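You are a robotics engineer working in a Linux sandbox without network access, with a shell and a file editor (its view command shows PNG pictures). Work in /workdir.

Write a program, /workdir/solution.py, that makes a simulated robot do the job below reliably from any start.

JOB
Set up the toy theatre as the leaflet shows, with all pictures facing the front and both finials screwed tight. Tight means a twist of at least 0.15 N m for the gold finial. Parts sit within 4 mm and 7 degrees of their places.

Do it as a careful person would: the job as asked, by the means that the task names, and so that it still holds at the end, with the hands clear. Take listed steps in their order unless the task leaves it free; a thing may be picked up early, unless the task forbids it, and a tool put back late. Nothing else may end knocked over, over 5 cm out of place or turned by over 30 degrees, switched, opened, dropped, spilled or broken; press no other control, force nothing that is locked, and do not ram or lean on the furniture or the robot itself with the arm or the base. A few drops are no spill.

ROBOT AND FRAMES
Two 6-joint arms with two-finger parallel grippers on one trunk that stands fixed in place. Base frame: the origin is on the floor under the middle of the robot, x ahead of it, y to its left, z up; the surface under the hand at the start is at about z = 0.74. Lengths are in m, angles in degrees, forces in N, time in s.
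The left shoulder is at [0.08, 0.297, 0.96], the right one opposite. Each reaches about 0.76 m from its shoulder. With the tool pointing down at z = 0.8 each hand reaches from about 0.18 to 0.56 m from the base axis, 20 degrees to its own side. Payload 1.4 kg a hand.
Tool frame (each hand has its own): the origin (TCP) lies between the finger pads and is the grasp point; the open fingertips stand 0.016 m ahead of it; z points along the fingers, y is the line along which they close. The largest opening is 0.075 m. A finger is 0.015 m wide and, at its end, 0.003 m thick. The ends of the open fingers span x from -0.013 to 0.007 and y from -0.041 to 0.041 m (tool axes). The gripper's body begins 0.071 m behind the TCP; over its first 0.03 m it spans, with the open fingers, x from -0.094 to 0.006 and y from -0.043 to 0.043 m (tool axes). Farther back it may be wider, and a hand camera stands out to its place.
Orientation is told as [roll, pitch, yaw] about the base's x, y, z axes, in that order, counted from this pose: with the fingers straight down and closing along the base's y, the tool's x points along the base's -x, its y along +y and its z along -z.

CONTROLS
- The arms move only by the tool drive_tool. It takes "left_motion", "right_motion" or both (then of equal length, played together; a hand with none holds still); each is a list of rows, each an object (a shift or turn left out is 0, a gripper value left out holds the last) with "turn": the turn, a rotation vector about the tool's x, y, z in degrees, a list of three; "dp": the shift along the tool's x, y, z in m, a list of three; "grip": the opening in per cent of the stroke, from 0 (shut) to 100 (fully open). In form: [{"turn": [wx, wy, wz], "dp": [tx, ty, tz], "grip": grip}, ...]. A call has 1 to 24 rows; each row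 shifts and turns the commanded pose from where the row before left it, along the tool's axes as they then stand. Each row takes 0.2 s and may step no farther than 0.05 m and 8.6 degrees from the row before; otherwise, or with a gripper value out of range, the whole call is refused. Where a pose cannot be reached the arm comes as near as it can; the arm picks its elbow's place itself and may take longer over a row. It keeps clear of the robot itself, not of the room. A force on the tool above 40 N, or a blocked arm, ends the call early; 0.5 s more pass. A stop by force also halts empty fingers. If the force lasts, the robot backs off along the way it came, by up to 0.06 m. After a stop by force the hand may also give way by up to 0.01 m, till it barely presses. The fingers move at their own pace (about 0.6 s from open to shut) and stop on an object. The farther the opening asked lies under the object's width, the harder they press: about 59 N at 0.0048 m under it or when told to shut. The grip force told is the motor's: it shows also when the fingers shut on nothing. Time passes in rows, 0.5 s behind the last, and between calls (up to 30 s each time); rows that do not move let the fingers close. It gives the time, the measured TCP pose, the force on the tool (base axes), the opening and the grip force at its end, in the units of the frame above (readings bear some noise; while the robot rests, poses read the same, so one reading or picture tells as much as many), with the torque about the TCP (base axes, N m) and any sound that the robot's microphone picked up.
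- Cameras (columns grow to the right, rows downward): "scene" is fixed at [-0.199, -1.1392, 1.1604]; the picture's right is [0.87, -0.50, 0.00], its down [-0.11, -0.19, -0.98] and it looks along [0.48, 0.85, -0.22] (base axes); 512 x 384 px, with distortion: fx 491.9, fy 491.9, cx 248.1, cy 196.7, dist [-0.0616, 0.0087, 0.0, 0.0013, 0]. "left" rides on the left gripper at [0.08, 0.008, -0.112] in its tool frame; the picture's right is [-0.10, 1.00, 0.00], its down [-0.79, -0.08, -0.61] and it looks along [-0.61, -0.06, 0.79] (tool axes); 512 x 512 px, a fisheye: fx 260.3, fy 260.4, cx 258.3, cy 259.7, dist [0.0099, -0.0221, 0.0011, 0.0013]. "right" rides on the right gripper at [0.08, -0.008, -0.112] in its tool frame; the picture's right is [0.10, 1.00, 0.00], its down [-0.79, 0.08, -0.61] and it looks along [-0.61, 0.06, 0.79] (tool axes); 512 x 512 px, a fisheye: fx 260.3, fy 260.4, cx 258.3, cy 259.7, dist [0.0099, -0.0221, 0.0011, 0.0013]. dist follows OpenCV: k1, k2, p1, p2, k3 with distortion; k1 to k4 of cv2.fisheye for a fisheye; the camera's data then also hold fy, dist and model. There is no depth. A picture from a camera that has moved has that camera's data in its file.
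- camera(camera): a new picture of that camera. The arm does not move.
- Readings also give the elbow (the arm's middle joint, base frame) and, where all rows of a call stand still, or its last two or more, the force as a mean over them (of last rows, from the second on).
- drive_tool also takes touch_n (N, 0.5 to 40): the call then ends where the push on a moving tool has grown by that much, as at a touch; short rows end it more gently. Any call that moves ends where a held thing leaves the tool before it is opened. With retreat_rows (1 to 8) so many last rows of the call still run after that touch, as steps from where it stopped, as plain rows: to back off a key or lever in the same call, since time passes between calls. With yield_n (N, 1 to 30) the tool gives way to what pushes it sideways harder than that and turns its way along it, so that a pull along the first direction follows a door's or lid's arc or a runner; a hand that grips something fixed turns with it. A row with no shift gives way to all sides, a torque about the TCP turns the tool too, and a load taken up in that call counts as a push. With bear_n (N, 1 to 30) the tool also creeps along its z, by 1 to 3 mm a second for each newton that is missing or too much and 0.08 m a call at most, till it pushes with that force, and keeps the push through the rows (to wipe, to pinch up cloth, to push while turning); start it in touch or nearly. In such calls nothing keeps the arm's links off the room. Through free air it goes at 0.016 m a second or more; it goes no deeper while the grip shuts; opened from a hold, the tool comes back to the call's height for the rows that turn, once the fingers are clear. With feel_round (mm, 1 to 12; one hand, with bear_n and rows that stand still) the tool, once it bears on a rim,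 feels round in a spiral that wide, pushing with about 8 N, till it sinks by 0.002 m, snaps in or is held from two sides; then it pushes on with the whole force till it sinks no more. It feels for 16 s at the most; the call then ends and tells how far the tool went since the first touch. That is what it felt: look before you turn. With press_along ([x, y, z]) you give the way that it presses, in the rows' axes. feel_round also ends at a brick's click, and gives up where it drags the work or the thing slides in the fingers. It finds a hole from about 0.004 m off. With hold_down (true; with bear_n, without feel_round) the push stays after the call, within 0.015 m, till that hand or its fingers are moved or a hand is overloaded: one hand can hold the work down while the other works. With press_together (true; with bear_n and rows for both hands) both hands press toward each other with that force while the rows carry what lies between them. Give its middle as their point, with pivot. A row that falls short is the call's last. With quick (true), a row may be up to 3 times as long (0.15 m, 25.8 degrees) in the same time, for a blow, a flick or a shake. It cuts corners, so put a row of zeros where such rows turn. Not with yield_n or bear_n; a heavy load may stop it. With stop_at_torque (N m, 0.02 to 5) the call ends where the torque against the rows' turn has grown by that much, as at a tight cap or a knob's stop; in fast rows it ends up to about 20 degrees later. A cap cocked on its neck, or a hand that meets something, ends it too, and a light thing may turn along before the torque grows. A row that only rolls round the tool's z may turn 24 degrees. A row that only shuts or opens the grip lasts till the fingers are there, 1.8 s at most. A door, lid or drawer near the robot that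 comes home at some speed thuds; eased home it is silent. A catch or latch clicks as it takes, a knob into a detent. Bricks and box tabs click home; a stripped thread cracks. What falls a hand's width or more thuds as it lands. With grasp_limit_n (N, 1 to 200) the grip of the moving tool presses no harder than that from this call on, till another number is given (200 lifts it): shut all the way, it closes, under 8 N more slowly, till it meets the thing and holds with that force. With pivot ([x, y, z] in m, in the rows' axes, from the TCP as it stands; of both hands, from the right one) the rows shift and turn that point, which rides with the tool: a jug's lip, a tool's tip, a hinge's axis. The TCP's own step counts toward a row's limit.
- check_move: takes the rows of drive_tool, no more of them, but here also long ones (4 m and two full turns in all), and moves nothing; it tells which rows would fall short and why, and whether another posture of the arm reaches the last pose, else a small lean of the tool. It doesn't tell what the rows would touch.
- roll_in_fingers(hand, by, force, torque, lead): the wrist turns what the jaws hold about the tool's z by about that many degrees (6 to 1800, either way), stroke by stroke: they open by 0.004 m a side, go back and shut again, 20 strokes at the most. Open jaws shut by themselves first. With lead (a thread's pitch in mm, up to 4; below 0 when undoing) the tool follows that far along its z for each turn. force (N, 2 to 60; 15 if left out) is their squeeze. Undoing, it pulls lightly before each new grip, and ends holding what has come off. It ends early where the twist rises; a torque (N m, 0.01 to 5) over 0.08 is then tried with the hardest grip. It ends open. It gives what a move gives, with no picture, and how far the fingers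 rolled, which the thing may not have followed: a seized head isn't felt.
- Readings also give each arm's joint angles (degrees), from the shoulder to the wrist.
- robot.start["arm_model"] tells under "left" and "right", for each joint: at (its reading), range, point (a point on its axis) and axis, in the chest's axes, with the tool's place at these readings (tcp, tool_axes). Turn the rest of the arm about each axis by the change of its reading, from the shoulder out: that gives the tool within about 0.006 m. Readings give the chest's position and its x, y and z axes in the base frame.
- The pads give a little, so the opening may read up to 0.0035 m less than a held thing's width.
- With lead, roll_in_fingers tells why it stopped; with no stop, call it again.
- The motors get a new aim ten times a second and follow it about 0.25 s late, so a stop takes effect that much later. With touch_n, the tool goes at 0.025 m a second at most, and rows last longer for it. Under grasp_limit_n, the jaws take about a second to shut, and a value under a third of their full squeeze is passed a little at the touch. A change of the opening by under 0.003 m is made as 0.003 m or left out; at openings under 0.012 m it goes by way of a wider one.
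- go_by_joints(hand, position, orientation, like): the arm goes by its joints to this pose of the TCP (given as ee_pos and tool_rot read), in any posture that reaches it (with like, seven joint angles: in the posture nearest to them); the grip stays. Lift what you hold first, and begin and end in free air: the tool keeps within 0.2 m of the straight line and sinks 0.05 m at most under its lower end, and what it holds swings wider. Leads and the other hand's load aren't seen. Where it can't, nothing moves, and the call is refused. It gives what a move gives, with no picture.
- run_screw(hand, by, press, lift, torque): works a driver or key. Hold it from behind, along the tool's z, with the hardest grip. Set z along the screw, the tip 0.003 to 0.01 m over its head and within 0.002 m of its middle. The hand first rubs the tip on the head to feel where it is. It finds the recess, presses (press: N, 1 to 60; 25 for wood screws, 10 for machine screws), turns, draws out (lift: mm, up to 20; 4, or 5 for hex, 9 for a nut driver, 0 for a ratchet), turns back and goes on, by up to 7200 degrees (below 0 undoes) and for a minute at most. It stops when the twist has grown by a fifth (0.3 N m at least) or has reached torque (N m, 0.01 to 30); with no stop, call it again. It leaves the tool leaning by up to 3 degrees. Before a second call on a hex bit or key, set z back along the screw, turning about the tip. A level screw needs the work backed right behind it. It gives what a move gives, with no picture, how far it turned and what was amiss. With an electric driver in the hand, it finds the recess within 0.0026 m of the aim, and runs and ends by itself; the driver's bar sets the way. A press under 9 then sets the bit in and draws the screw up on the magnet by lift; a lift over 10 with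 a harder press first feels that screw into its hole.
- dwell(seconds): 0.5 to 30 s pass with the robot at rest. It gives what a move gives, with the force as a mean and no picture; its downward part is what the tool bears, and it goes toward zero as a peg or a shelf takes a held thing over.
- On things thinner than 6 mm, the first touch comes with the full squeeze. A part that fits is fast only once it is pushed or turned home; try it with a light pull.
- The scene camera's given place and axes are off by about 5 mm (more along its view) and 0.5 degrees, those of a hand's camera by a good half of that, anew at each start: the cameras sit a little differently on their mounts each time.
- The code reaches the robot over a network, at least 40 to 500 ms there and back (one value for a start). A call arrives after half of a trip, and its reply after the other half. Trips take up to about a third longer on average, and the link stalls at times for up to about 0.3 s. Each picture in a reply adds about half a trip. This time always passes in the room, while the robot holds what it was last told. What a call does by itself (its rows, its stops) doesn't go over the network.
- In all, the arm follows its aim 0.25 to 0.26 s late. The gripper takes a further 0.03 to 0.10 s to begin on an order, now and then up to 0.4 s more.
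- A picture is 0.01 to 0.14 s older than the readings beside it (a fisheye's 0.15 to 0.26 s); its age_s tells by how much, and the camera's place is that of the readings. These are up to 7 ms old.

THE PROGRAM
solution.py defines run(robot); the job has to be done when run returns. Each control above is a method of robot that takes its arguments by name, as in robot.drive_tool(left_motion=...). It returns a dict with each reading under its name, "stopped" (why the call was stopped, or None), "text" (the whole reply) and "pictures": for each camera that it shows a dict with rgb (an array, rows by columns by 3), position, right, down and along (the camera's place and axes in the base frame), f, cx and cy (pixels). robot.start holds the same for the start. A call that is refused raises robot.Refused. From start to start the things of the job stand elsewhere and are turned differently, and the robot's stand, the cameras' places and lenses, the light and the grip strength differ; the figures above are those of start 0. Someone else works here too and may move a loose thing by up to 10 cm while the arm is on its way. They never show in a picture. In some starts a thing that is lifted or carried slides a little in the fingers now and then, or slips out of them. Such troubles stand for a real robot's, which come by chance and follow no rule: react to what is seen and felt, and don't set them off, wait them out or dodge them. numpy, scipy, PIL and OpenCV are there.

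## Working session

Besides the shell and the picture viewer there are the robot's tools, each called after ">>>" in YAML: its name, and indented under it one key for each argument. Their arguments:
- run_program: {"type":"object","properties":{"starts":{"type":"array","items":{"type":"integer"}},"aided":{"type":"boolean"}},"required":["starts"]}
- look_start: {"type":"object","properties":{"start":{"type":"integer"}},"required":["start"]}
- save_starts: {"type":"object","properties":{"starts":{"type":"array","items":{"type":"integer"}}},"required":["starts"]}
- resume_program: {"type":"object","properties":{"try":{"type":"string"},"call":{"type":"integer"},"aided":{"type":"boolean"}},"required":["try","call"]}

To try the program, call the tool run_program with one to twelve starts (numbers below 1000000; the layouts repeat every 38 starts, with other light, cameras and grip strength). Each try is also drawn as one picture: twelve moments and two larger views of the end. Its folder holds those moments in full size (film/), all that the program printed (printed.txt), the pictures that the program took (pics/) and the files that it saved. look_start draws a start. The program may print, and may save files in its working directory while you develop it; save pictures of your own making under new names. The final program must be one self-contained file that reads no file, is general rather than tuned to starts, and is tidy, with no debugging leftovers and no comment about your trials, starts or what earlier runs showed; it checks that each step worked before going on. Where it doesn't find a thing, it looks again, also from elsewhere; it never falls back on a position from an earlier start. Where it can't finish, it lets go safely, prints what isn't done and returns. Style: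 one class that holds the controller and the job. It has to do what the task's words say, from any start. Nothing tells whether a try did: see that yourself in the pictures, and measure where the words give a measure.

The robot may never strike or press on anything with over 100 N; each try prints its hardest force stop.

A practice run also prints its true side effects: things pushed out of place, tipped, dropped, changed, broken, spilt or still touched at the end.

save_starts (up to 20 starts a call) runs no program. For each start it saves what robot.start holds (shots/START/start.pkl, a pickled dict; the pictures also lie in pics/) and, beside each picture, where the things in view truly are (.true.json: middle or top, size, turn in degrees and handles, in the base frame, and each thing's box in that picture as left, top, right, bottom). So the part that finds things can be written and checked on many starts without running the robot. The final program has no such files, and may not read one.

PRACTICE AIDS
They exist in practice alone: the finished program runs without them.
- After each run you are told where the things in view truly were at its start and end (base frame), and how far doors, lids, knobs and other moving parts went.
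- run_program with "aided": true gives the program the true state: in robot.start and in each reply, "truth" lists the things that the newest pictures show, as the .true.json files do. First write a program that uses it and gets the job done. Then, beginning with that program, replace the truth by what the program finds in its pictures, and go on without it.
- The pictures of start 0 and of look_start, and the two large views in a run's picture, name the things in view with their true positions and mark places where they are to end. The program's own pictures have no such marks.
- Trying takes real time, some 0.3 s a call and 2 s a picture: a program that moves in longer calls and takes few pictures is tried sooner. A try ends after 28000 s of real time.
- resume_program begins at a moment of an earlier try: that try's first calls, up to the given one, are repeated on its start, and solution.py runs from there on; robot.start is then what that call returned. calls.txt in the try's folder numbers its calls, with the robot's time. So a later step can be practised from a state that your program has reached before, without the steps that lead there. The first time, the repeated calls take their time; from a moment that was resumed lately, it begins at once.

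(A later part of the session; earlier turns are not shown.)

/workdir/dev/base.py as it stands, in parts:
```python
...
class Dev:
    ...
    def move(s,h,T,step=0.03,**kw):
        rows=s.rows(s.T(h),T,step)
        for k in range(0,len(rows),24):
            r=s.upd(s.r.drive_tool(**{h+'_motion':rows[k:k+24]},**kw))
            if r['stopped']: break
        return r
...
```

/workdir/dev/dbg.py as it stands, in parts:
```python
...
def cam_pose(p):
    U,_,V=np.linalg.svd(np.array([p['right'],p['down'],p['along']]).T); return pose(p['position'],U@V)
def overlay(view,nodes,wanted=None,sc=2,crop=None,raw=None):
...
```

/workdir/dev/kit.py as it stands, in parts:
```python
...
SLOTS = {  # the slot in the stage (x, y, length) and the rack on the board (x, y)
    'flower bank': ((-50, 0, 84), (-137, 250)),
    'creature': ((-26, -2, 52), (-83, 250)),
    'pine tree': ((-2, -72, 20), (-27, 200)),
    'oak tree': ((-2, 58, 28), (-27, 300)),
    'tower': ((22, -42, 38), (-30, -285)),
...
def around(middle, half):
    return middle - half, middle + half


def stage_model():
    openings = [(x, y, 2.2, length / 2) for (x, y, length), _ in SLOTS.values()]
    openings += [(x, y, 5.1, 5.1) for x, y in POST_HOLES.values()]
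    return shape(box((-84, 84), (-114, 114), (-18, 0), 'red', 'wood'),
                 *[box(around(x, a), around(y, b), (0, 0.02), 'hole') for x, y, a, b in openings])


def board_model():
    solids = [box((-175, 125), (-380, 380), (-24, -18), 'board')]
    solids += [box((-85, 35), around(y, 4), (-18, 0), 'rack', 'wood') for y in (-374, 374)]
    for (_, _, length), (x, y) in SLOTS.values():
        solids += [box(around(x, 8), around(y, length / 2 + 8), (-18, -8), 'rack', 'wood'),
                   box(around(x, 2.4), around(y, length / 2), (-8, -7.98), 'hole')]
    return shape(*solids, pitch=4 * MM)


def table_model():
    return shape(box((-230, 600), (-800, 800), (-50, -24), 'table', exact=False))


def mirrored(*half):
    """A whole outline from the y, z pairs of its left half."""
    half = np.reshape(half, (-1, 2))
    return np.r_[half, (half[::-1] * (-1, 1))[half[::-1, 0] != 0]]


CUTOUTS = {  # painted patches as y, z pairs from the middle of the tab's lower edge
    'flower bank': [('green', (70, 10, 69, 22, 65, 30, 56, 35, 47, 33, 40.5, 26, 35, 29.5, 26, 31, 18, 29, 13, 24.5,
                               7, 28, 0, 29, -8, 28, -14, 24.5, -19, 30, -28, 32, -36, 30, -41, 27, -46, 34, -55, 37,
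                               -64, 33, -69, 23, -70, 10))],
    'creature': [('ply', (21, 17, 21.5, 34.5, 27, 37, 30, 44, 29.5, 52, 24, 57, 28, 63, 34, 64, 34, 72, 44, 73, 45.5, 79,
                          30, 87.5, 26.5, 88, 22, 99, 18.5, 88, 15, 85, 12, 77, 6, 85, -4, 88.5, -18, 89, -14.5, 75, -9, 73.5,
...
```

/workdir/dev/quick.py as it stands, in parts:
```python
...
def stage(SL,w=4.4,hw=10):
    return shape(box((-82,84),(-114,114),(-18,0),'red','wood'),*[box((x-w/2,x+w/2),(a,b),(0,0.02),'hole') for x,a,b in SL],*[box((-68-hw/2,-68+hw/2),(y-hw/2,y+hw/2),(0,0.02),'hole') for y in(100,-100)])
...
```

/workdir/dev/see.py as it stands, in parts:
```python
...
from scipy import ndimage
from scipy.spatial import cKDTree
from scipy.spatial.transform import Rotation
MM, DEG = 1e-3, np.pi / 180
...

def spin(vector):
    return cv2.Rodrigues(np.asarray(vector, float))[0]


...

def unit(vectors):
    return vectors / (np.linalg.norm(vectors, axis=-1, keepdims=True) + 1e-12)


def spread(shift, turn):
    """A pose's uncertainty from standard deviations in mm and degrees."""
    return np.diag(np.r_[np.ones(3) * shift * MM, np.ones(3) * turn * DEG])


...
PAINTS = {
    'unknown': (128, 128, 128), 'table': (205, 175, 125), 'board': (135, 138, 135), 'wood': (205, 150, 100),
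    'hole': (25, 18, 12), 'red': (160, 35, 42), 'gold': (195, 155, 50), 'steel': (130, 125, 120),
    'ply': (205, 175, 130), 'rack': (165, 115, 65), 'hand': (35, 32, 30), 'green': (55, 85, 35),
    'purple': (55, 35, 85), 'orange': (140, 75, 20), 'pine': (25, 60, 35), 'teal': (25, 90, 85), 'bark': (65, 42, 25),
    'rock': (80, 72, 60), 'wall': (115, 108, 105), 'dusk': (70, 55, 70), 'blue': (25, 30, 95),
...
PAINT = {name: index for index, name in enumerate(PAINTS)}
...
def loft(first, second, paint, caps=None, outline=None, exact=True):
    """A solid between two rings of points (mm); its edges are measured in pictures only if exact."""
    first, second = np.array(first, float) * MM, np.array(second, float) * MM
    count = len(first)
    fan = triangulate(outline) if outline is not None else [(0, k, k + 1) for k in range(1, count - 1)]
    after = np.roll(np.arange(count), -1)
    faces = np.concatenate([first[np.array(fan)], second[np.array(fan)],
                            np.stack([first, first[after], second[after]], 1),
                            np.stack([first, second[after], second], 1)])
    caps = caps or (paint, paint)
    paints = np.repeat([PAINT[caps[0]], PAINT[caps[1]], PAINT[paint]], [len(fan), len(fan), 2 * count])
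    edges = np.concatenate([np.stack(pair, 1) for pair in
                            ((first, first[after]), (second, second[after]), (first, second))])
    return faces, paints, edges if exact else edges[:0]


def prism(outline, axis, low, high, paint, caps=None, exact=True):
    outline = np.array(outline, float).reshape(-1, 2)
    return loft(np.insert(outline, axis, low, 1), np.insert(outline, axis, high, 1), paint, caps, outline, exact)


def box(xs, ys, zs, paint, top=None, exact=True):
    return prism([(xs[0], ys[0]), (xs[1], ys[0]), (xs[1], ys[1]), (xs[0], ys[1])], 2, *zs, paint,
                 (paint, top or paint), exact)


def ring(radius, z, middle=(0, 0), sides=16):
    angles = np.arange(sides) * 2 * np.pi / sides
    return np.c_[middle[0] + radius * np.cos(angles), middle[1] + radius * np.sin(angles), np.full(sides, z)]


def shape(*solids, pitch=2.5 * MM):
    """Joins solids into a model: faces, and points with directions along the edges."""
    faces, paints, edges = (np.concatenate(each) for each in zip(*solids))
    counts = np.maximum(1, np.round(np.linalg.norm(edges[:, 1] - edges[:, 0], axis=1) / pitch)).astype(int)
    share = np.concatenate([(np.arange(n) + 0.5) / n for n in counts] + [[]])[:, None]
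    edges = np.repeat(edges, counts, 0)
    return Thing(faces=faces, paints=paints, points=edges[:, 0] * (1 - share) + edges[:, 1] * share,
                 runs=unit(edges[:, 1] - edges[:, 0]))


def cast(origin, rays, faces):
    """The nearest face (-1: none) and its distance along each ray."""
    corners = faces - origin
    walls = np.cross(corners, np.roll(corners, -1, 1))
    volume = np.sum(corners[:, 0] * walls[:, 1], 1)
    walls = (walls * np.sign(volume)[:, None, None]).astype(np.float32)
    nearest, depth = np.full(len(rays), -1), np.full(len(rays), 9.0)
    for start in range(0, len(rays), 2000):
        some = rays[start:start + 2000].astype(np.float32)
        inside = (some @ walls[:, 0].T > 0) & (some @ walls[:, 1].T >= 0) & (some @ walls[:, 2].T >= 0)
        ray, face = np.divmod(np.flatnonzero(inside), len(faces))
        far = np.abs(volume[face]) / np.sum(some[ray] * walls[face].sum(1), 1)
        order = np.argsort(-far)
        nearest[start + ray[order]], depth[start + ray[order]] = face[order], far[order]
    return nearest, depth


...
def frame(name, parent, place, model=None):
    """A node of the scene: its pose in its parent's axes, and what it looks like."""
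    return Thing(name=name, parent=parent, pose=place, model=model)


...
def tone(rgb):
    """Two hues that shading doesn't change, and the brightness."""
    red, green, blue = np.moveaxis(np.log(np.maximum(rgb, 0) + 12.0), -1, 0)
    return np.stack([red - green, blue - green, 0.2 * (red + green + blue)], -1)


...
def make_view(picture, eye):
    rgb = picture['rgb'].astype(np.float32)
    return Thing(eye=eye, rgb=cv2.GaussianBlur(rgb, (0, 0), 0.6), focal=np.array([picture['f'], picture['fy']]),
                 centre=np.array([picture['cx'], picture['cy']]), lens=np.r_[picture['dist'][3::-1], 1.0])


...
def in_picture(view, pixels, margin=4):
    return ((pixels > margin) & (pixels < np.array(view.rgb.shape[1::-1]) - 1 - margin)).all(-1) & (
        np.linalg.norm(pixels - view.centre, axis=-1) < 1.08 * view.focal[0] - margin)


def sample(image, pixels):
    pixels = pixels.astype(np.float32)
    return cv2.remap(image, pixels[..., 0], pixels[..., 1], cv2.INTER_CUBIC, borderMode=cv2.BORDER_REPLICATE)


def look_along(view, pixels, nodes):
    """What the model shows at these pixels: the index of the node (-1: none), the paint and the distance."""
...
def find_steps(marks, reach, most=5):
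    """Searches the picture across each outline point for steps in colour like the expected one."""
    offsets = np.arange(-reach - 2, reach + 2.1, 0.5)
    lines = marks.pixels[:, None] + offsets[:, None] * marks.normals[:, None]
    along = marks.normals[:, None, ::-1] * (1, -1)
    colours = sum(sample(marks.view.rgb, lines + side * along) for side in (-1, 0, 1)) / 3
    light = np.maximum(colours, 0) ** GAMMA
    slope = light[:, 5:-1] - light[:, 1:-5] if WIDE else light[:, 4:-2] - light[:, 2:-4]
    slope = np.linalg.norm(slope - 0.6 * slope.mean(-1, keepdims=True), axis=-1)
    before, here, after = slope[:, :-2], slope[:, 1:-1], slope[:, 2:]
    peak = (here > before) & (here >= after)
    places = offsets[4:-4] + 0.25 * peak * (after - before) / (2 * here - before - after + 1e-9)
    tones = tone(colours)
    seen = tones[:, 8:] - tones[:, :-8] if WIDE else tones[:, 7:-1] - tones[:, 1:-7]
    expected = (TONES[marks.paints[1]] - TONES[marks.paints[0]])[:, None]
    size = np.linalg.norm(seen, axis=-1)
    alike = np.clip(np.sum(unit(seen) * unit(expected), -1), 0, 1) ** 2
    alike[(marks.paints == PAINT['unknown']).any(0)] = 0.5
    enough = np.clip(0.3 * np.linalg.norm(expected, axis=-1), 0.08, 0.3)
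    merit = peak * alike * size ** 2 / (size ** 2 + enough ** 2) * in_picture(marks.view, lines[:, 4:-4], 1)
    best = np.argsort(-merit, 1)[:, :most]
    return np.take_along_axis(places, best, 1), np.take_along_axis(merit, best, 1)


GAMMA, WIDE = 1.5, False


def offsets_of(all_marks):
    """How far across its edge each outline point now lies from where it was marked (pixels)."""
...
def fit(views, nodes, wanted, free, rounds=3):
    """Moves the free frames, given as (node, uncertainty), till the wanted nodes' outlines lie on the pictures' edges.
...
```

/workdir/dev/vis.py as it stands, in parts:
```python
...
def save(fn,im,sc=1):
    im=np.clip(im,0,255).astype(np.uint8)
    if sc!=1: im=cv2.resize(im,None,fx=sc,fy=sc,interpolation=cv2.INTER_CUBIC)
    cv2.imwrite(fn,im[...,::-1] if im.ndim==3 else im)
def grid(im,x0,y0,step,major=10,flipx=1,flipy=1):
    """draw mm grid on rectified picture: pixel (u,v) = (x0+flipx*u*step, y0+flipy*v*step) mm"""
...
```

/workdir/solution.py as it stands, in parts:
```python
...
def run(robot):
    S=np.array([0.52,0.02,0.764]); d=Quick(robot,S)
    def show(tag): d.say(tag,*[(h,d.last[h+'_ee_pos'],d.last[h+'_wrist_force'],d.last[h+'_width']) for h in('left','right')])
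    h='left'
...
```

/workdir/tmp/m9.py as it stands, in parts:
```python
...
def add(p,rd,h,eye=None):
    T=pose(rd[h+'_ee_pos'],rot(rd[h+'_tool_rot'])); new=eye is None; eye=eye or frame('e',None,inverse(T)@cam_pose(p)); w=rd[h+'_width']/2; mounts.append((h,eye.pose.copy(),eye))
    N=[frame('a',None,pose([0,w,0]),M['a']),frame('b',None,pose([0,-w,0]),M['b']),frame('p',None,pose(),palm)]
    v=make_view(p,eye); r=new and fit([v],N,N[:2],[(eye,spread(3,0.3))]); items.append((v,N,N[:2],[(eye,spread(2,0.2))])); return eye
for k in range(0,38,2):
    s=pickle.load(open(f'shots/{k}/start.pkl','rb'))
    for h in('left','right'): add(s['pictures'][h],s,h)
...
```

```bash
cd /workdir && cp -r dev dev_old && python - <<'E'
s=open('dev/see.py').read()
a=s.index("def spin(vector)"); b=s.index("def unit(")
s=s[:a]+'''def spin(vectors):
    """The rotation matrices of rotation vectors."""
    vectors = np.asarray(vectors, float)
    if vectors.ndim == 1:
        return cv2.Rodrigues(vectors)[0]
    return Rotation.from_rotvec(vectors.reshape(-1, 3)).as_matrix().reshape(*vectors.shape, 3)


def spin_of(matrices):
    return Rotation.from_matrix(matrices.reshape(-1, 3, 3)).as_rotvec().reshape(matrices.shape[:-1])


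def pose(place=(0, 0, 0), axes=np.eye(3)):
    result = np.zeros((*np.broadcast_shapes(np.shape(place)[:-1], axes.shape[:-2]), 4, 4))
    result[..., :3, :3], result[..., :3, 3], result[..., 3, 3] = axes, place, 1
    return result


def inverse(poses):
    axes = np.swapaxes(poses[..., :3, :3], -1, -2)
    return pose(-(axes @ poses[..., :3, 3:])[..., 0], axes)


def apply(poses, points):
    shift = poses[..., :3, 3] if poses.ndim == 2 else poses[..., None, :3, 3]
    return np.asarray(points, float) @ np.swapaxes(poses[..., :3, :3], -1, -2) + shift


def nudge(poses, twists):
    """The poses shifted and turned in their own axes."""
    return poses @ pose(twists[..., :3], spin(twists[..., 3:]))


def twist_to(poses, goals):
    steps = inverse(poses) @ goals
    return np.concatenate([steps[..., :3, 3], spin_of(steps[..., :3, :3])], -1)


def turned(vector):
    return pose(axes=spin(vector))


def length(vectors):
    return np.linalg.norm(vectors, axis=-1)


'''+s[b:]
s=s.replace("""    return vectors / (np.linalg.norm(vectors, axis=-1, keepdims=True) + 1e-12)""","""    return vectors / (length(vectors)[..., None] + 1e-12)""")
a=s.index("def shape("); b=s.index("def cast(")
s=s[:a]+'''def thin_out(points, pitch):
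    """Indices that keep one point in each cell of a grid."""
    return np.sort(np.unique(np.round(points / pitch) @ 4099.0 ** np.arange(points.shape[1]), return_index=True)[1])


def shape(*solids, pitch=2.5 * MM):
    """Joins solids into a model: faces, points with directions along the edges, and points all over its skin."""
    faces, paints, edges = (np.concatenate(each) for each in zip(*solids))
    counts = np.maximum(1, np.round(length(edges[:, 1] - edges[:, 0]) / pitch)).astype(int)
    share = np.concatenate([(np.arange(n) + 0.5) / n for n in counts] + [[]])[:, None]
    edges = np.repeat(edges, counts, 0)
    points = edges[:, 0] * (1 - share) + edges[:, 1] * share
    areas = length(np.cross(faces[:, 1] - faces[:, 0], faces[:, 2] - faces[:, 0])) / 2
    corners = np.repeat(faces, np.ceil(areas / (1.5 * MM) ** 2).astype(int) * (areas < 0.02), 0)
    mixes = np.random.default_rng(0).dirichlet((1, 1, 1), len(corners))
    skin = np.r_[faces.reshape(-1, 3), points, np.einsum('ni,nij->nj', mixes, corners)]
    return Thing(faces=faces, paints=paints, points=points, runs=unit(edges[:, 1] - edges[:, 0]),
                 skin=skin[thin_out(skin, 2.5 * MM)])


'''+s[b:]
s=s.replace("light[:, 5:-1] - light[:, 1:-5] if WIDE else ","").replace("tones[:, 8:] - tones[:, :-8] if WIDE else ","").replace("** GAMMA","** 1.5").replace("GAMMA, WIDE = 1.5, False\n\n\n","")
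open('dev/see.py','w').write(s)

k=open('dev/kit.py').read()
k=k.replace("""    return shape(*solids, pitch=4 * MM)""","""    for y in (-230, -320):
        solids += [box(around(75, 11), around(y, 11), (-18, -6), 'rack', 'wood'),
                   box(around(75, 5.1), around(y, 5.1), (-6, -5.98), 'hole')]
    solids += [box(around(x, 6), (-181, -162), (-18, 2), 'rack', 'wood') for x in (-95, 45)]
    return shape(*solids, pitch=4 * MM)""")
k+='''

def cutout_model(name):
    """Origin in the middle of the tab's lower edge; the picture faces -x."""
    half = SLOTS[name][0][2] / 2 - 0.3
    patches = [('ply', mirrored(half - 1.5, 0, half, 1.5, half, 10))] + CUTOUTS[name]
    return shape(*[prism(outline, 0, -2 - 0.01 * layer, 2 - 0.01 * layer, 'ply', (paint, 'ply'))
                   for layer, (paint, outline) in enumerate(patches)])


def post_model(side):
    """Origin under the peg; the curtain is flush with the front and points to the middle of the stage."""
    curtain = np.array([(8, 13), (20.5, 13), (18.3, 40), (12.7, 61), (31.7, 121), (33.6, 146.5), (8, 146.5)])
    return shape(box((-8, 8), (-8, 8), (12, 146.5), 'gold'), box((-4.8, 4.8), (-4.8, 4.8), (0, 12), 'ply'),
                 loft(ring(3, 146.5, sides=8), ring(3, 165, sides=8), 'steel'),
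                 prism(curtain * (-side, 1), 0, -8, -4, 'red'))


def arch_model():
    """Origin under the bar, midway between its holes; the fascia faces -x."""
    ys = np.linspace(0, 114, 13)
    hem = np.c_[ys, -11 - 5 * np.abs(np.sin(ys * np.pi / 38))]
    return shape(box((-10, 10), (-114, 114), (0, 8), 'red'),
                 prism(mirrored(*hem.ravel(), 114, 8, 62, 8, 40, 15, 20, 28, 0, 33), 0, -14, -10, 'red'),
                 prism(ring(12.5, 0, (0, 13))[:, :2], 0, -14.02, -9.98, 'unknown', exact=False),
                 *[loft(ring(3.3, -0.02, (0, y), 8), ring(3.3, 8.02, (0, y), 8), 'hole') for y in (-100, 100)])


def finial_model():
    """Origin in the middle of its foot."""
    profile = [(12, 0), (12, 12), (5.5, 15.5), (8, 20.5), (4.4, 26)]
    return shape(*[loft(ring(*low), ring(*high), 'gold') for low, high in zip(profile, profile[1:])], pitch=2 * MM)
'''
open('dev/kit.py','w').write(k)
E
cat > dev/arm.py <<'E'
from kit import *


# ---------------------------------------------------------------- the arms

UPPER_ARM, FOREARM, FOREARM_BEND, WRIST = 0.264, np.hypot(0.245, 0.06), np.arctan2(0.06, 0.245), 0.074
TOOL_FROM_WRIST = np.array([0.044, 0, 0.1663])
JOINT_RANGES = DEG * np.array([(-140, -88, 2, -88, -88, -118), (140, 118, 175, 88, 88, 118)])
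TOOL_DOWN = np.diag([-1.0, 1, -1])
# A finger's sections (mm): z, y of its inner and its outer face, x of its slanted edge
FINGER = np.array([(16, 0, 2.5, -5), (5, 0, 4.6, -15), (-6, 0, 6.3, -23), (-20, 0.8, 11, -36), (-34, 2, 17, -60),
                   (-48, 3, 23, -94), (-58, 3, 24, -94)])


def to_joints(hand, tools):
    """The joint angles for tool poses, and how far they stay from the arm's limits (negative: out of reach)."""
    wrist = tools[..., :3, 3] - tools[..., :3, :3] @ TOOL_FROM_WRIST - hand.shoulder
    swing = np.arctan2(wrist[..., 1], wrist[..., 0])
    local = spin(-swing[..., None] * Z) @ tools[..., :3, :3]
    pitch = np.arctan2(local[..., 0, 2], local[..., 2, 2])
    local = spin(-pitch[..., None] * Y) @ local
    out, up = length(wrist[..., :2]) - 0.02 - WRIST * np.sin(pitch), wrist[..., 2] - WRIST * np.cos(pitch)
    span = np.hypot(out, up)
    bend = np.arccos(np.clip((span ** 2 - UPPER_ARM ** 2 - FOREARM ** 2) / (2 * UPPER_ARM * FOREARM), -1, 1))
    lean = np.arctan2(out, up) - np.arctan2(FOREARM * np.sin(bend), UPPER_ARM + FOREARM * np.cos(bend))
    joints = np.stack([swing, lean, bend + FOREARM_BEND, (pitch - lean - bend - FOREARM_BEND + np.pi) % (2 * np.pi) - np.pi,
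                       np.arctan2(local[..., 1, 2], local[..., 2, 2]), np.arctan2(local[..., 0, 1], local[..., 0, 0])], -1)
    spare = np.minimum(joints - JOINT_RANGES[0], JOINT_RANGES[1] - joints).min(-1)
    return joints, np.minimum(spare, 10 * (UPPER_ARM + FOREARM - span))


def to_links(hand, joints):
    """The tool's pose at these joint angles, and each joint's place and axis."""
    axes = np.array([Z, Y, Y, Y, -X, -Z])
    steps = np.array([hand.shoulder, 0.02 * X, UPPER_ARM * Z, (-0.06, 0, 0.245), WRIST * Z, 0 * Z])
    link, places, directions = np.eye(4), [], []
    for k in range(6):
        link = link @ pose(steps[k], spin(joints[..., k, None] * axes[k]))
        places.append(link[..., :3, 3])
        directions.append(link[..., :3, :3] @ axes[k])
    return Thing(tool=link @ pose(TOOL_FROM_WRIST), places=np.stack(places, -2), axes=np.stack(directions, -2))


def error_effects(hand, joints):
    """How each unknown of the arm's calibration shifts and turns the tool, in the tool's axes."""
    links = to_links(hand, joints)
    tip, axes = links.tool[..., None, :3, 3], links.tool[..., :3, :3]
    masses = np.concatenate([links.places[..., 2:5, :], apply(links.tool, [(-0.04, 0, -0.1)]).reshape(tip.shape)], -2)
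    levers = np.cross(masses[..., None, :, :] - links.places[..., :, None, :], -Z)
    beyond = np.array([(1, 1, 1, 1), (1, 1, 1, 1), (0, 1, 1, 1), (0, 0, 1, 1), (0, 0, 0, 1), (0, 0, 0, 1)])
    loads = np.einsum('...jmk,...jk,jm->...j', levers, links.axes, beyond * (1, 0.7, 0.3, 0.7)) / (1, 0.8, 0.4, 0.1, 0.05, 0.02)
    each = np.concatenate([np.cross(links.axes, tip - links.places) @ axes, links.axes @ axes], -1)
    stand = np.concatenate([np.concatenate([axes, 0 * axes], -1),
                            np.concatenate([np.cross(np.eye(3), tip - (0.45, 0, 0.75)) @ axes, axes], -1)], -2)
    effects = [each * factor[..., None] for factor in (joints ** 0, joints ** 0, loads, np.tanh(8 * loads))]
    return np.swapaxes(np.concatenate(effects + [stand, 0 * each + np.eye(6)], -2), -1, -2)


# The unknowns: each joint's passing play, offset, sag and play under load; the arm's stand; the tool's mount
ERROR_SIZES = np.r_[np.repeat([0.5, 1.6, 0.8, 0.6], 6) * DEG, np.diag(spread((10, 10, 4), (0.3, 0.3, 1.2))),
                    np.diag(spread(0.7, 0.3))]


def true_tool(hand, joints):
    return nudge(to_links(hand, joints).tool, error_effects(hand, joints) @ hand.errors)


def joints_for(hand, tools):
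    """The joint readings at which the tool truly has these poses, and how far they stay from the limits."""
    joints, spare = to_joints(hand, tools)
    for _ in range(2):
        errors = error_effects(hand, joints) @ hand.errors
        joints, spare = to_joints(hand, tools @ inverse(nudge(np.eye(4), errors)))
    return joints, spare


def tool_doubt(hand):
    """The uncertainty of the tool's true pose, as a matrix root."""
    effects = error_effects(hand, hand.joints)
    return np.linalg.cholesky(effects @ hand.doubts @ effects.T)


def learn_errors(hand, root, values, covariance):
    """Kalman step: a picture moved the tool by root @ values and left this share of its uncertainty."""
    gain = hand.doubts @ np.linalg.solve(root, error_effects(hand, hand.joints)).T
    hand.errors = hand.errors + gain @ values
    hand.doubts = hand.doubts - gain @ (np.eye(6) - covariance) @ gain.T


def forget_play(hand, travel):
    """The joints' play changes as they move."""
    kept = np.r_[np.full(6, 0.95 * np.exp(-travel / 0.5)), np.full(len(ERROR_SIZES) - 6, 0.9998)]
    hand.errors = hand.errors * kept
    hand.doubts = hand.doubts * np.outer(kept, kept) + np.diag((1 - kept ** 2) * ERROR_SIZES ** 2)


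def finger_model(side):
    rings = [np.array([(6, inner, z), (6, outer, z), (back, outer, z), (back, inner, z)]) * (1, side, 1)
             for z, inner, outer, back in FINGER]
    return shape(*[loft(first, second, 'hand', exact=second[0, 2] > -50) for first, second in zip(rings, rings[1:])])


def palm_model():
    return shape(box((-94, 7), (-45, 45), (-80, -56), 'hand', exact=False),
                 box((68, 92), (-18, 18), (-140, -122), 'hand', exact=False),
                 loft(ring(30, -80, (-44, 0), 8), ring(34, -270, (-44, 0), 8), 'hand', exact=False))


def make_hand(name, start):
    side = 1 if name == 'left' else -1
    tool = frame(name + ' hand', None, np.eye(4), palm_model())
    hand = Thing(name=name, side=side, shoulder=np.add(start['chest position'], (0.06, 0.3 * side, 0)), tool=tool,
                 fingers=[frame(f'{name} finger {k}', tool, np.eye(4), finger_model(k)) for k in (1, -1)],
                 errors=0 * ERROR_SIZES, doubts=np.diag(ERROR_SIZES ** 2), joints=None, held=None)
    take_readings(hand, start)
    hand.eye = frame(name + ' camera', tool, inverse(hand.read) @ camera_pose(start['pictures'][name]))
    return hand


def camera_pose(picture):
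    return pose(picture['position'], Rotation.from_matrix(np.c_[picture['right'], picture['down'], picture['along']]).as_matrix())


def take_readings(hand, reply):
    axes = Rotation.from_euler('xyz', reply[hand.name + '_tool_rot'], degrees=True).as_matrix() @ TOOL_DOWN
    hand.read, hand.opening = pose(reply[hand.name + '_ee_pos'], axes), reply[hand.name + '_width']
    hand.force, hand.torque = np.array(reply[hand.name + '_wrist_force']), np.array(reply[hand.name + '_ft_torque'])
    joints = to_joints(hand, hand.read)[0]
    if hand.joints is not None and length(joints - hand.joints) > 0.2 * DEG:
        forget_play(hand, length(joints - hand.joints))
    hand.joints, hand.tool.pose = joints, true_tool(hand, joints)
    for finger, side in zip(hand.fingers, (1, -1)):
        finger.pose = pose(side * hand.opening / 2 * Y)


# ---------------------------------------------------------------- room to move

def finger_balls():
    """Balls (x, y, z, radius) that fill a finger."""
    balls, z = [], 13.8
    while z > -56:
        outer, back = (np.interp(-z, -FINGER[:, 0], FINGER[:, column]) for column in (2, 3))
        radius = max(2.2, 0.55 * outer)
        ends = 6 - 0.8 * radius, back + 0.8 * radius
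        balls += [(x, outer / 2, z, radius) for x in np.linspace(*ends, int((ends[0] - ends[1]) / (1.7 * radius)) + 2)]
        z -= 1.7 * radius
    return np.array(balls) * MM


FINGER_BALLS = finger_balls()
PALM_BALLS = MM * np.array([(x, y, -70, 14) for x in np.linspace(-83, -4, 5) for y in np.linspace(-34, 34, 5)]
                           + [(-44, 0, z, 32) for z in (-105, -135, -165, -195)] + [(-84, 0, -93, 19)]
                           + [(x, 0, -114, 9) for x in (0, 20, 40, 58)] + [(80, y, -112, 18) for y in (-10, 10)])


def gripper_balls(opening, load=()):
    """Balls that fill the gripper and the points that it carries, in the tool's axes."""
    finger = FINGER_BALLS + (0, opening / 2, 0, 0)
    load = np.reshape(load, (-1, 3))
    load = load[thin_out(load, 7 * MM)]
    return np.r_[finger, finger * (1, -1, 1, 1), PALM_BALLS, np.c_[load, np.full(len(load), 1 * MM)]]


def arm_balls(hand, joints, tools, gripper):
    """The middles and the radii of balls that fill the gripper and its arm."""
    links = to_links(hand, joints)
    elbow, bend, wrist = (links.places[:, k] for k in (2, 3, 4))
    arm = [wrist + 0.045 * links.axes[:, 4], (wrist + bend) / 2] + [bend + share * (elbow - bend) for share in np.linspace(0, 1, 6)]
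    return np.concatenate([apply(tools, gripper[:, :3]), np.stack(arm, 1)], 1), np.r_[gripper[:, 3], 0.036, 0.038, [0.05] * 6]


def gaps_between(middles, radii, other):
    """For each set of balls, its least distance from another arm's balls."""
    others, sizes = other[0][0], other[1]
    gaps = np.full(len(middles), 1.0)
    for k in np.flatnonzero(cKDTree(others).query(middles, distance_upper_bound=0.16)[0].min(1) < 1):
        gaps[k] = (cdist(middles[k], others) - radii[:, None] - sizes).min()
    return gaps


def gaps_in(room, middles, radii):
    """For each set of balls, its least distance from the things, the table, the leaflet and the robot's trunk."""
    x, y, z = np.moveaxis(apply(inverse(room.board), middles), -1, 0)
    floor = np.where((np.abs(x + 0.025) < 0.152) & (np.abs(y) < 0.382), -0.018, -0.024)
    leaflet = np.maximum.reduce([0.175 + 0.25 * z - x, np.abs(y) - 0.31, z - 0.26])
    trunk = np.maximum(middles[..., 0] - 0.11, np.abs(middles[..., 1]) - 0.2)
    gaps = np.minimum.reduce([z - floor, leaflet, trunk]) - radii
    for some in (radii <= 0.015, radii > 0.015):
        near = room.things.query(middles[:, some], distance_upper_bound=radii[some].max() + 0.025)[0]
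        gaps[:, some] = np.minimum(gaps[:, some], near - radii[some])
    return np.minimum(gaps.min(1), 0.025)
E
sed -i 's/^from scipy.spatial import cKDTree/from scipy.sparse.csgraph import dijkstra\nfrom scipy.spatial import cKDTree\nfrom scipy.spatial.distance import cdist/' dev/see.py
cat > tmp/t1.py <<'E'
import sys; sys.path.insert(0,'dev')
from arm import *
import pickle,time
np.set_printoptions(precision=3,suppress=True,linewidth=170)
s=pickle.load(open('shots/3/start.pkl','rb'))
for n in('left','right'):
    h=make_hand(n,s); print(h.joints/DEG,s[n+'_joint angles'],np.abs(to_links(h,h.joints).tool-h.read).max())
q=np.random.uniform(*JOINT_RANGES,(1000,6)); T=to_links(h,q).tool; q2,sp=to_joints(h,T); print(np.mean(np.abs(q2-q).max(1)<1e-6))
t=time.time(); joints_for(h,T); print(time.time()-t, len(FINGER_BALLS),len(PALM_BALLS))
t=time.time(); true_tool(h,q[0]); print(time.time()-t)
E=error_effects(h,q[0]); d=np.zeros(6); d[2]=1e-5; print(twist_to(T[0],to_links(h,q[0]+d).tool)/1e-5,E[:,2],E.shape)
for m in [stage_model(),board_model(),table_model(),arch_model(),post_model(1),finial_model()]+[cutout_model(n) for n in SLOTS]: print(len(m.faces),len(m.points),len(m.skin))
print(to_links(h,h.joints).axes)
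E
python tmp/t1.py
```

```text
[-13.329   9.764  86.92   83.145   0.143  13.328] [13.4, 9.8, 0.0, 86.9, 83.2, 90.2, 13.4] 2.220446049250313e-16
[-24.951   6.116 101.747  72.115  -0.761  24.853] [-25.0, 6.1, 0.0, 101.8, 72.1, 90.7, -24.9] 3.3306690738754696e-16
0.739
0.007211923599243164 49 36
0.0004069805145263672
[-0.039 -0.221  0.223  0.897  0.226  0.379] [-0.039 -0.221  0.223  0.897  0.226  0.379] (6, 36)
120 1572 13842
276 2932 10855
12 0 6749
260 972 4122
76 648 2089
240 464 456
108 472 1432
292 988 2133
80 358 1012
132 428 1530
60 452 1464
60 630 3860
32 758 8081
[[ 0.     0.     1.   ]
 [ 0.422  0.907  0.   ]
 [ 0.422  0.907  0.   ]
 [ 0.422  0.907  0.   ]
 [ 0.907 -0.422  0.   ]
 [ 0.005  0.012  1.   ]]
```

```bash
cd /workdir && cat > dev/truth.py <<'E'
import json,glob,numpy as np
def truth(k):
    T={};F=[]
    for f in glob.glob(f'/workdir/shots/{k%38}/pics/*.true.json'):
        for t in json.load(open(f))['things']:
            T.setdefault(t['name'],t)
            if t['name']=='gold finial' and t['centre'] not in F: F.append(t['centre'])
    b=T['tower cutout']['centre']; T['S']=np.array([round(b[0]+.03,2),round(b[1]+.285,2),0.764]); T['F']=F
    return T
E
cat > tmp/c1.py <<'E'
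import sys; sys.path.insert(0,'dev')
from arm import *
from dbg import *
from truth import truth
Ms={n:cutout_model(n) for n in SLOTS}; st,bd,tb,ar,fi,po=stage_model(),board_model(),table_model(),arch_model(),finial_model(),post_model(1)
D=[]
for k in range(38):
    s=pickle.load(open(f'shots/{k}/start.pkl','rb')); T=truth(k); B=frame('board',None,pose(T['S']),bd)
    N=[B,frame('stage',B,pose(),st),frame('table',B,pose(),tb)]+[frame(n,B,pose(np.r_[SLOTS[n][1],-18]*MM),Ms[n]) for n in SLOTS]+[frame(f'f{i}',None,pose(np.array(f)-[0,0,.013]),fi) for i,f in enumerate(T['F'])]
    if T['theatre arch']['tilt']==0: N.append(frame('arch',B,pose(np.array([-25,-172,2])*MM,spin(-90*DEG*Z)),ar))
    if T['left curtain post']['tilt']==0: N.append(frame('post',B,pose(np.array([75,-230,-18])*MM),po))
    for n in('left','right'):
        h=make_hand(n,s); v=make_view(s['pictures'][n],h.eye); A=N+[h.tool]+h.fingers
        fit([v],A,h.fingers,[(h.eye,spread(3,.3))]); r=fit([v],A,N[:2]+N[3:],[(h.tool,tool_doubt(h))],4)
        u=np.stack(np.meshgrid(np.arange(2,512,2.),np.arange(2,400,2.)),-1); o,p,d=look_along(v,u.reshape(-1,2),A); p=(p+100*o).reshape(u.shape[:2]).astype(np.int16)
        inner=(cv2.erode(p,np.ones((3,3)))==cv2.dilate(p,np.ones((3,3))))&in_picture(v,u,20); c=sample(v.rgb,u); p=p%100
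        sc=sum(r.count[n]*r.share[n] for n in r.count)/max(1,sum(r.count.values()))
        w=np.median(c[inner&(p==PAINT['board'])],0); print(k,n,round(sc,2),w,twist_to(h.read,h.tool.pose)*K)
        D.append((k,n,sc,w,c[inner],p[inner],h.tool.pose,h.joints,h.read))
pickle.dump(D,open('tmp/col.pkl','wb'))
E
time python tmp/c1.py | awk 'NR%3==0'
```

```text
1 left 0.76 [129.31 127.77 120.57] [ 0.24  3.19 -0.52  0.8   2.79 -2.29]
2 right 0.73 [125.2  122.55 113.28] [-0.7   5.47  0.76 -0.07  3.08 -1.4 ]
4 left 0.75 [158.85 162.48 156.14] [0.24 4.01 0.1  0.05 1.   5.08]
5 right 0.77 [148.25 149.62 147.04] [ 0.17 -0.33  0.61 -0.57 -1.53  2.09]
7 left 0.71 [107.42 103.73  94.46] [ 0.84  0.82 -0.42 -0.03 -3.17  0.87]
8 right 0.81 [144.69 144.35 135.16] [-1.23  4.02 -1.22  1.87 -3.68 -2.12]
10 left 0.75 [147.71 142.01 133.2 ] [ 1.17  0.56 -0.02  0.61 -2.94  0.94]
11 right 0.8 [154.64 157.69 155.21] [-1.96  9.56  2.58 -3.68  3.2  -1.63]
13 left 0.83 [118.89 117.69 110.58] [ 0.44  0.23  0.08 -0.31 -1.97  0.28]
14 right 0.85 [172.76 176.51 173.  ] [-3.97 -7.75  1.26  3.08  0.93 -0.41]
16 left 0.82 [151.73 154.8  148.16] [ 1.43  2.29  0.52 -0.09  1.93  3.19]
17 right 0.8 [156.89 147.86 136.86] [ -3.06 -17.16  -1.96   2.52   5.94   1.22]
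19 left 0.83 [118.98 120.27 115.55] [-0.34  2.7   0.4  -1.43  0.42 -2.53]
20 right 0.83 [151.98 142.07 132.34] [ 1.52  2.36 -0.36 -0.76 -1.16 -3.44]
22 left 0.81 [127.59 129.36 120.8 ] [ 1.39  1.33  1.23  0.27 -0.41 -0.46]
23 right 0.78 [125.34 129.32 124.81] [-3.28 -6.43  1.73  5.28 -0.62 -1.56]
25 left 0.81 [134.72 136.09 131.63] [ 0.59  0.08  0.08 -0.55 -2.17  0.9 ]
26 right 0.75 [163.25 162.78 154.72] [-0.65  6.22  0.9  -1.47  1.82 -1.86]
28 left 0.83 [121.72 127.52 126.43] [ 0.28  0.69  0.35  0.54  0.7  -0.09]
29 right 0.8 [116.22 120.53 114.59] [-4.16 -8.47 -0.1   3.99  1.06  0.63]
31 left 0.78 [135.25 136.61 132.32] [ 0.36  3.42 -0.29  1.1   2.79 -0.48]
32 right 0.78 [120.29 123.59 121.42] [-0.8  -0.72 -0.71  1.78 -0.96 -0.06]
34 left 0.79 [132.31 132.91 126.77] [ 1.21  1.05  0.37  0.14 -1.63  1.29]
35 right 0.73 [134.31 133.57 130.14] [-2.61  8.02  1.51 -3.18  1.16 -0.94]
37 left 0.78 [142.41 142.53 137.41] [ 0.53  0.6  -0.01 -0.56 -1.4   0.3 ]
real	1m18.136s
user	2m13.683s
sys	0m1.622s
```

```bash
cd /workdir && cat > tmp/c2.py <<'E'
import sys; sys.path.insert(0,'dev')
from arm import *
from dbg import *
D=pickle.load(open('tmp/col.pkl','rb'))
print(sorted(round(d[2],2) for d in D)[:6])
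H={n:Thing(shoulder=np.array([.06,.3*s,.96])) for n,s in(('left',1),('right',-1))}
Q=np.array([to_joints(H[d[1]],d[6])[0]-d[7] for d in D])/DEG
for i,n in enumerate(H): print(n,Q[i::2].mean(0),Q[i::2].std(0))
print(np.corrcoef(Q.T)); 
E=np.array([twist_to(d[8],d[6])*K for d in D]); print(E.mean(0),E.std(0)); print(np.corrcoef(E.T))
names=list(PAINTS)
im=np.full((900,1500,3),255,np.uint8)
for p,n in enumerate(names):
    C=np.concatenate([(d[4][d[5]==p]/d[3]*135)[::max(1,(d[5]==p).sum()//100)] for d in D])
    if len(C)<20: continue
    t=tone(C); print(f'{n:8s}',len(C),np.median(C,0).round(),'tone',np.median(t,0),'lo',np.percentile(t,12,0),'hi',np.percentile(t,88,0))
    if n in('unknown',): continue
    for c,x in zip(C[:1500:1] if len(C)<1500 else C[::len(C)//1500],t if len(C)<1500 else t[::len(C)//1500]):
        cv2.circle(im,(int(330+x[0]*330),int(400-x[1]*300)),1,tuple(float(v) for v in np.clip(c,0,255)),-1)
        if n in('red','gold','board','table','wood','rack'): cv2.circle(im,(int(950+(x[0]-x[1])*300),int(900-(x[2]-2)*550)),1,tuple(float(v) for v in np.clip(c,0,255)),-1)
save('tmp/a.png',im)
E
python tmp/c2.py
```

```text
[0.66, 0.69, 0.69, 0.71, 0.72, 0.72]
left [ 0.1  -0.47  0.55 -0.29  0.26 -0.06] [0.85 1.88 1.79 2.01 1.21 2.12]
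right [ 0.31  0.35 -0.31  0.47 -0.26  0.11] [1.16 1.77 1.79 2.28 1.79 1.91]
[[ 1.    0.17 -0.16  0.09 -0.59 -0.27]
 [ 0.17  1.   -0.98  0.98 -0.22 -0.1 ]
 [-0.16 -0.98  1.   -0.98  0.26  0.09]
 [ 0.09  0.98 -0.98  1.   -0.2  -0.07]
 [-0.59 -0.22  0.26 -0.2   1.    0.29]
 [-0.27 -0.1   0.09 -0.07  0.29  1.  ]]
[-0.16  1.08  0.5   0.01 -0.26 -0.23] [1.64 4.64 1.04 1.67 2.13 2.  ]
[[ 1.    0.38 -0.43 -0.31 -0.33  0.15]
 [ 0.38  1.   -0.1  -0.69  0.04 -0.01]
 [-0.43 -0.1   1.   -0.   -0.04 -0.16]
 [-0.31 -0.69 -0.    1.    0.03  0.  ]
 [-0.33  0.04 -0.04  0.03  1.    0.09]
 [ 0.15 -0.01 -0.16  0.    0.09  1.  ]]
unknown  7691 [81. 71. 62.] tone [ 0.1  -0.1   2.65] lo [ 0.04 -0.2   2.35] hi [0.14 0.01 2.91]
table    7680 [179. 154. 122.] tone [ 0.14 -0.21  3.05] lo [ 0.11 -0.24  2.81] hi [ 0.16 -0.12  3.13]
board    7723 [135. 135. 135.] tone [-0.    0.    2.99] lo [-0.01 -0.01  2.87] hi [0.01 0.01 3.05]
wood     8175 [197. 147. 103.] tone [ 0.28 -0.33  3.03] lo [ 0.25 -0.36  2.97] hi [ 0.3  -0.29  3.1 ]
hole     52 [19.  8.  2.] tone [ 0.39 -0.28  1.82] lo [ 0.22 -0.4   1.63] hi [ 0.5  -0.1   2.04]
red      8644 [115.  34.  25.] tone [1.   0.04 2.44] lo [ 0.8  -0.35  2.15] hi [1.39 0.08 2.79]
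gold     2891 [153. 119.  48.] tone [ 0.22 -0.76  2.81] lo [ 0.19 -0.88  2.64] hi [ 0.26 -0.56  2.95]
ply      2398 [102.  85.  61.] tone [ 0.09 -0.23  2.68] lo [-0.32 -0.68  2.5 ] hi [ 0.37 -0.14  2.88]
rack     576 [91. 64. 38.] tone [ 0.31 -0.43  2.58] lo [ 0.28 -0.51  2.45] hi [ 0.34 -0.37  2.65]
hand     7704 [36. 32. 29.] tone [ 0.07 -0.05  2.27] lo [ 0.03 -0.2   2.07] hi [0.16 0.01 2.94]
green    669 [56. 72. 25.] tone [-0.22 -0.83  2.45] lo [-0.3  -1.    2.35] hi [-0.11 -0.63  2.56]
purple   6732 [43. 27. 59.] tone [0.34 0.58 2.38] lo [0.28 0.48 2.25] hi [0.39 0.66 2.58]
orange   4943 [120.  61.   9.] tone [ 0.6  -1.22  2.44] lo [ 0.49 -1.38  2.35] hi [ 0.72 -1.07  2.54]
pine     2912 [18. 47. 22.] tone [-0.66 -0.53  2.2 ] lo [-0.74 -0.59  2.14] hi [-0.57 -0.49  2.29]
teal     655 [19. 67. 61.] tone [-0.92 -0.07  2.42] lo [-1.05 -0.1   2.36] hi [-0.69 -0.05  2.5 ]
bark     681 [39. 18.  7.] tone [ 0.53 -0.43  2.05] lo [ 0.47 -0.55  1.94] hi [ 0.58 -0.33  2.14]
rock     457 [61. 56. 50.] tone [ 0.07 -0.1   2.53] lo [ 0.06 -0.13  2.47] hi [ 0.09 -0.08  2.57]
wall     1304 [107. 101.  92.] tone [ 0.06 -0.03  2.83] lo [ 0.03 -0.36  2.78] hi [0.14 0.02 2.88]
dusk     7932 [87. 64. 63.] tone [0.22 0.01 2.63] lo [ 0.02 -0.18  2.43] hi [0.32 0.38 2.74]
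```

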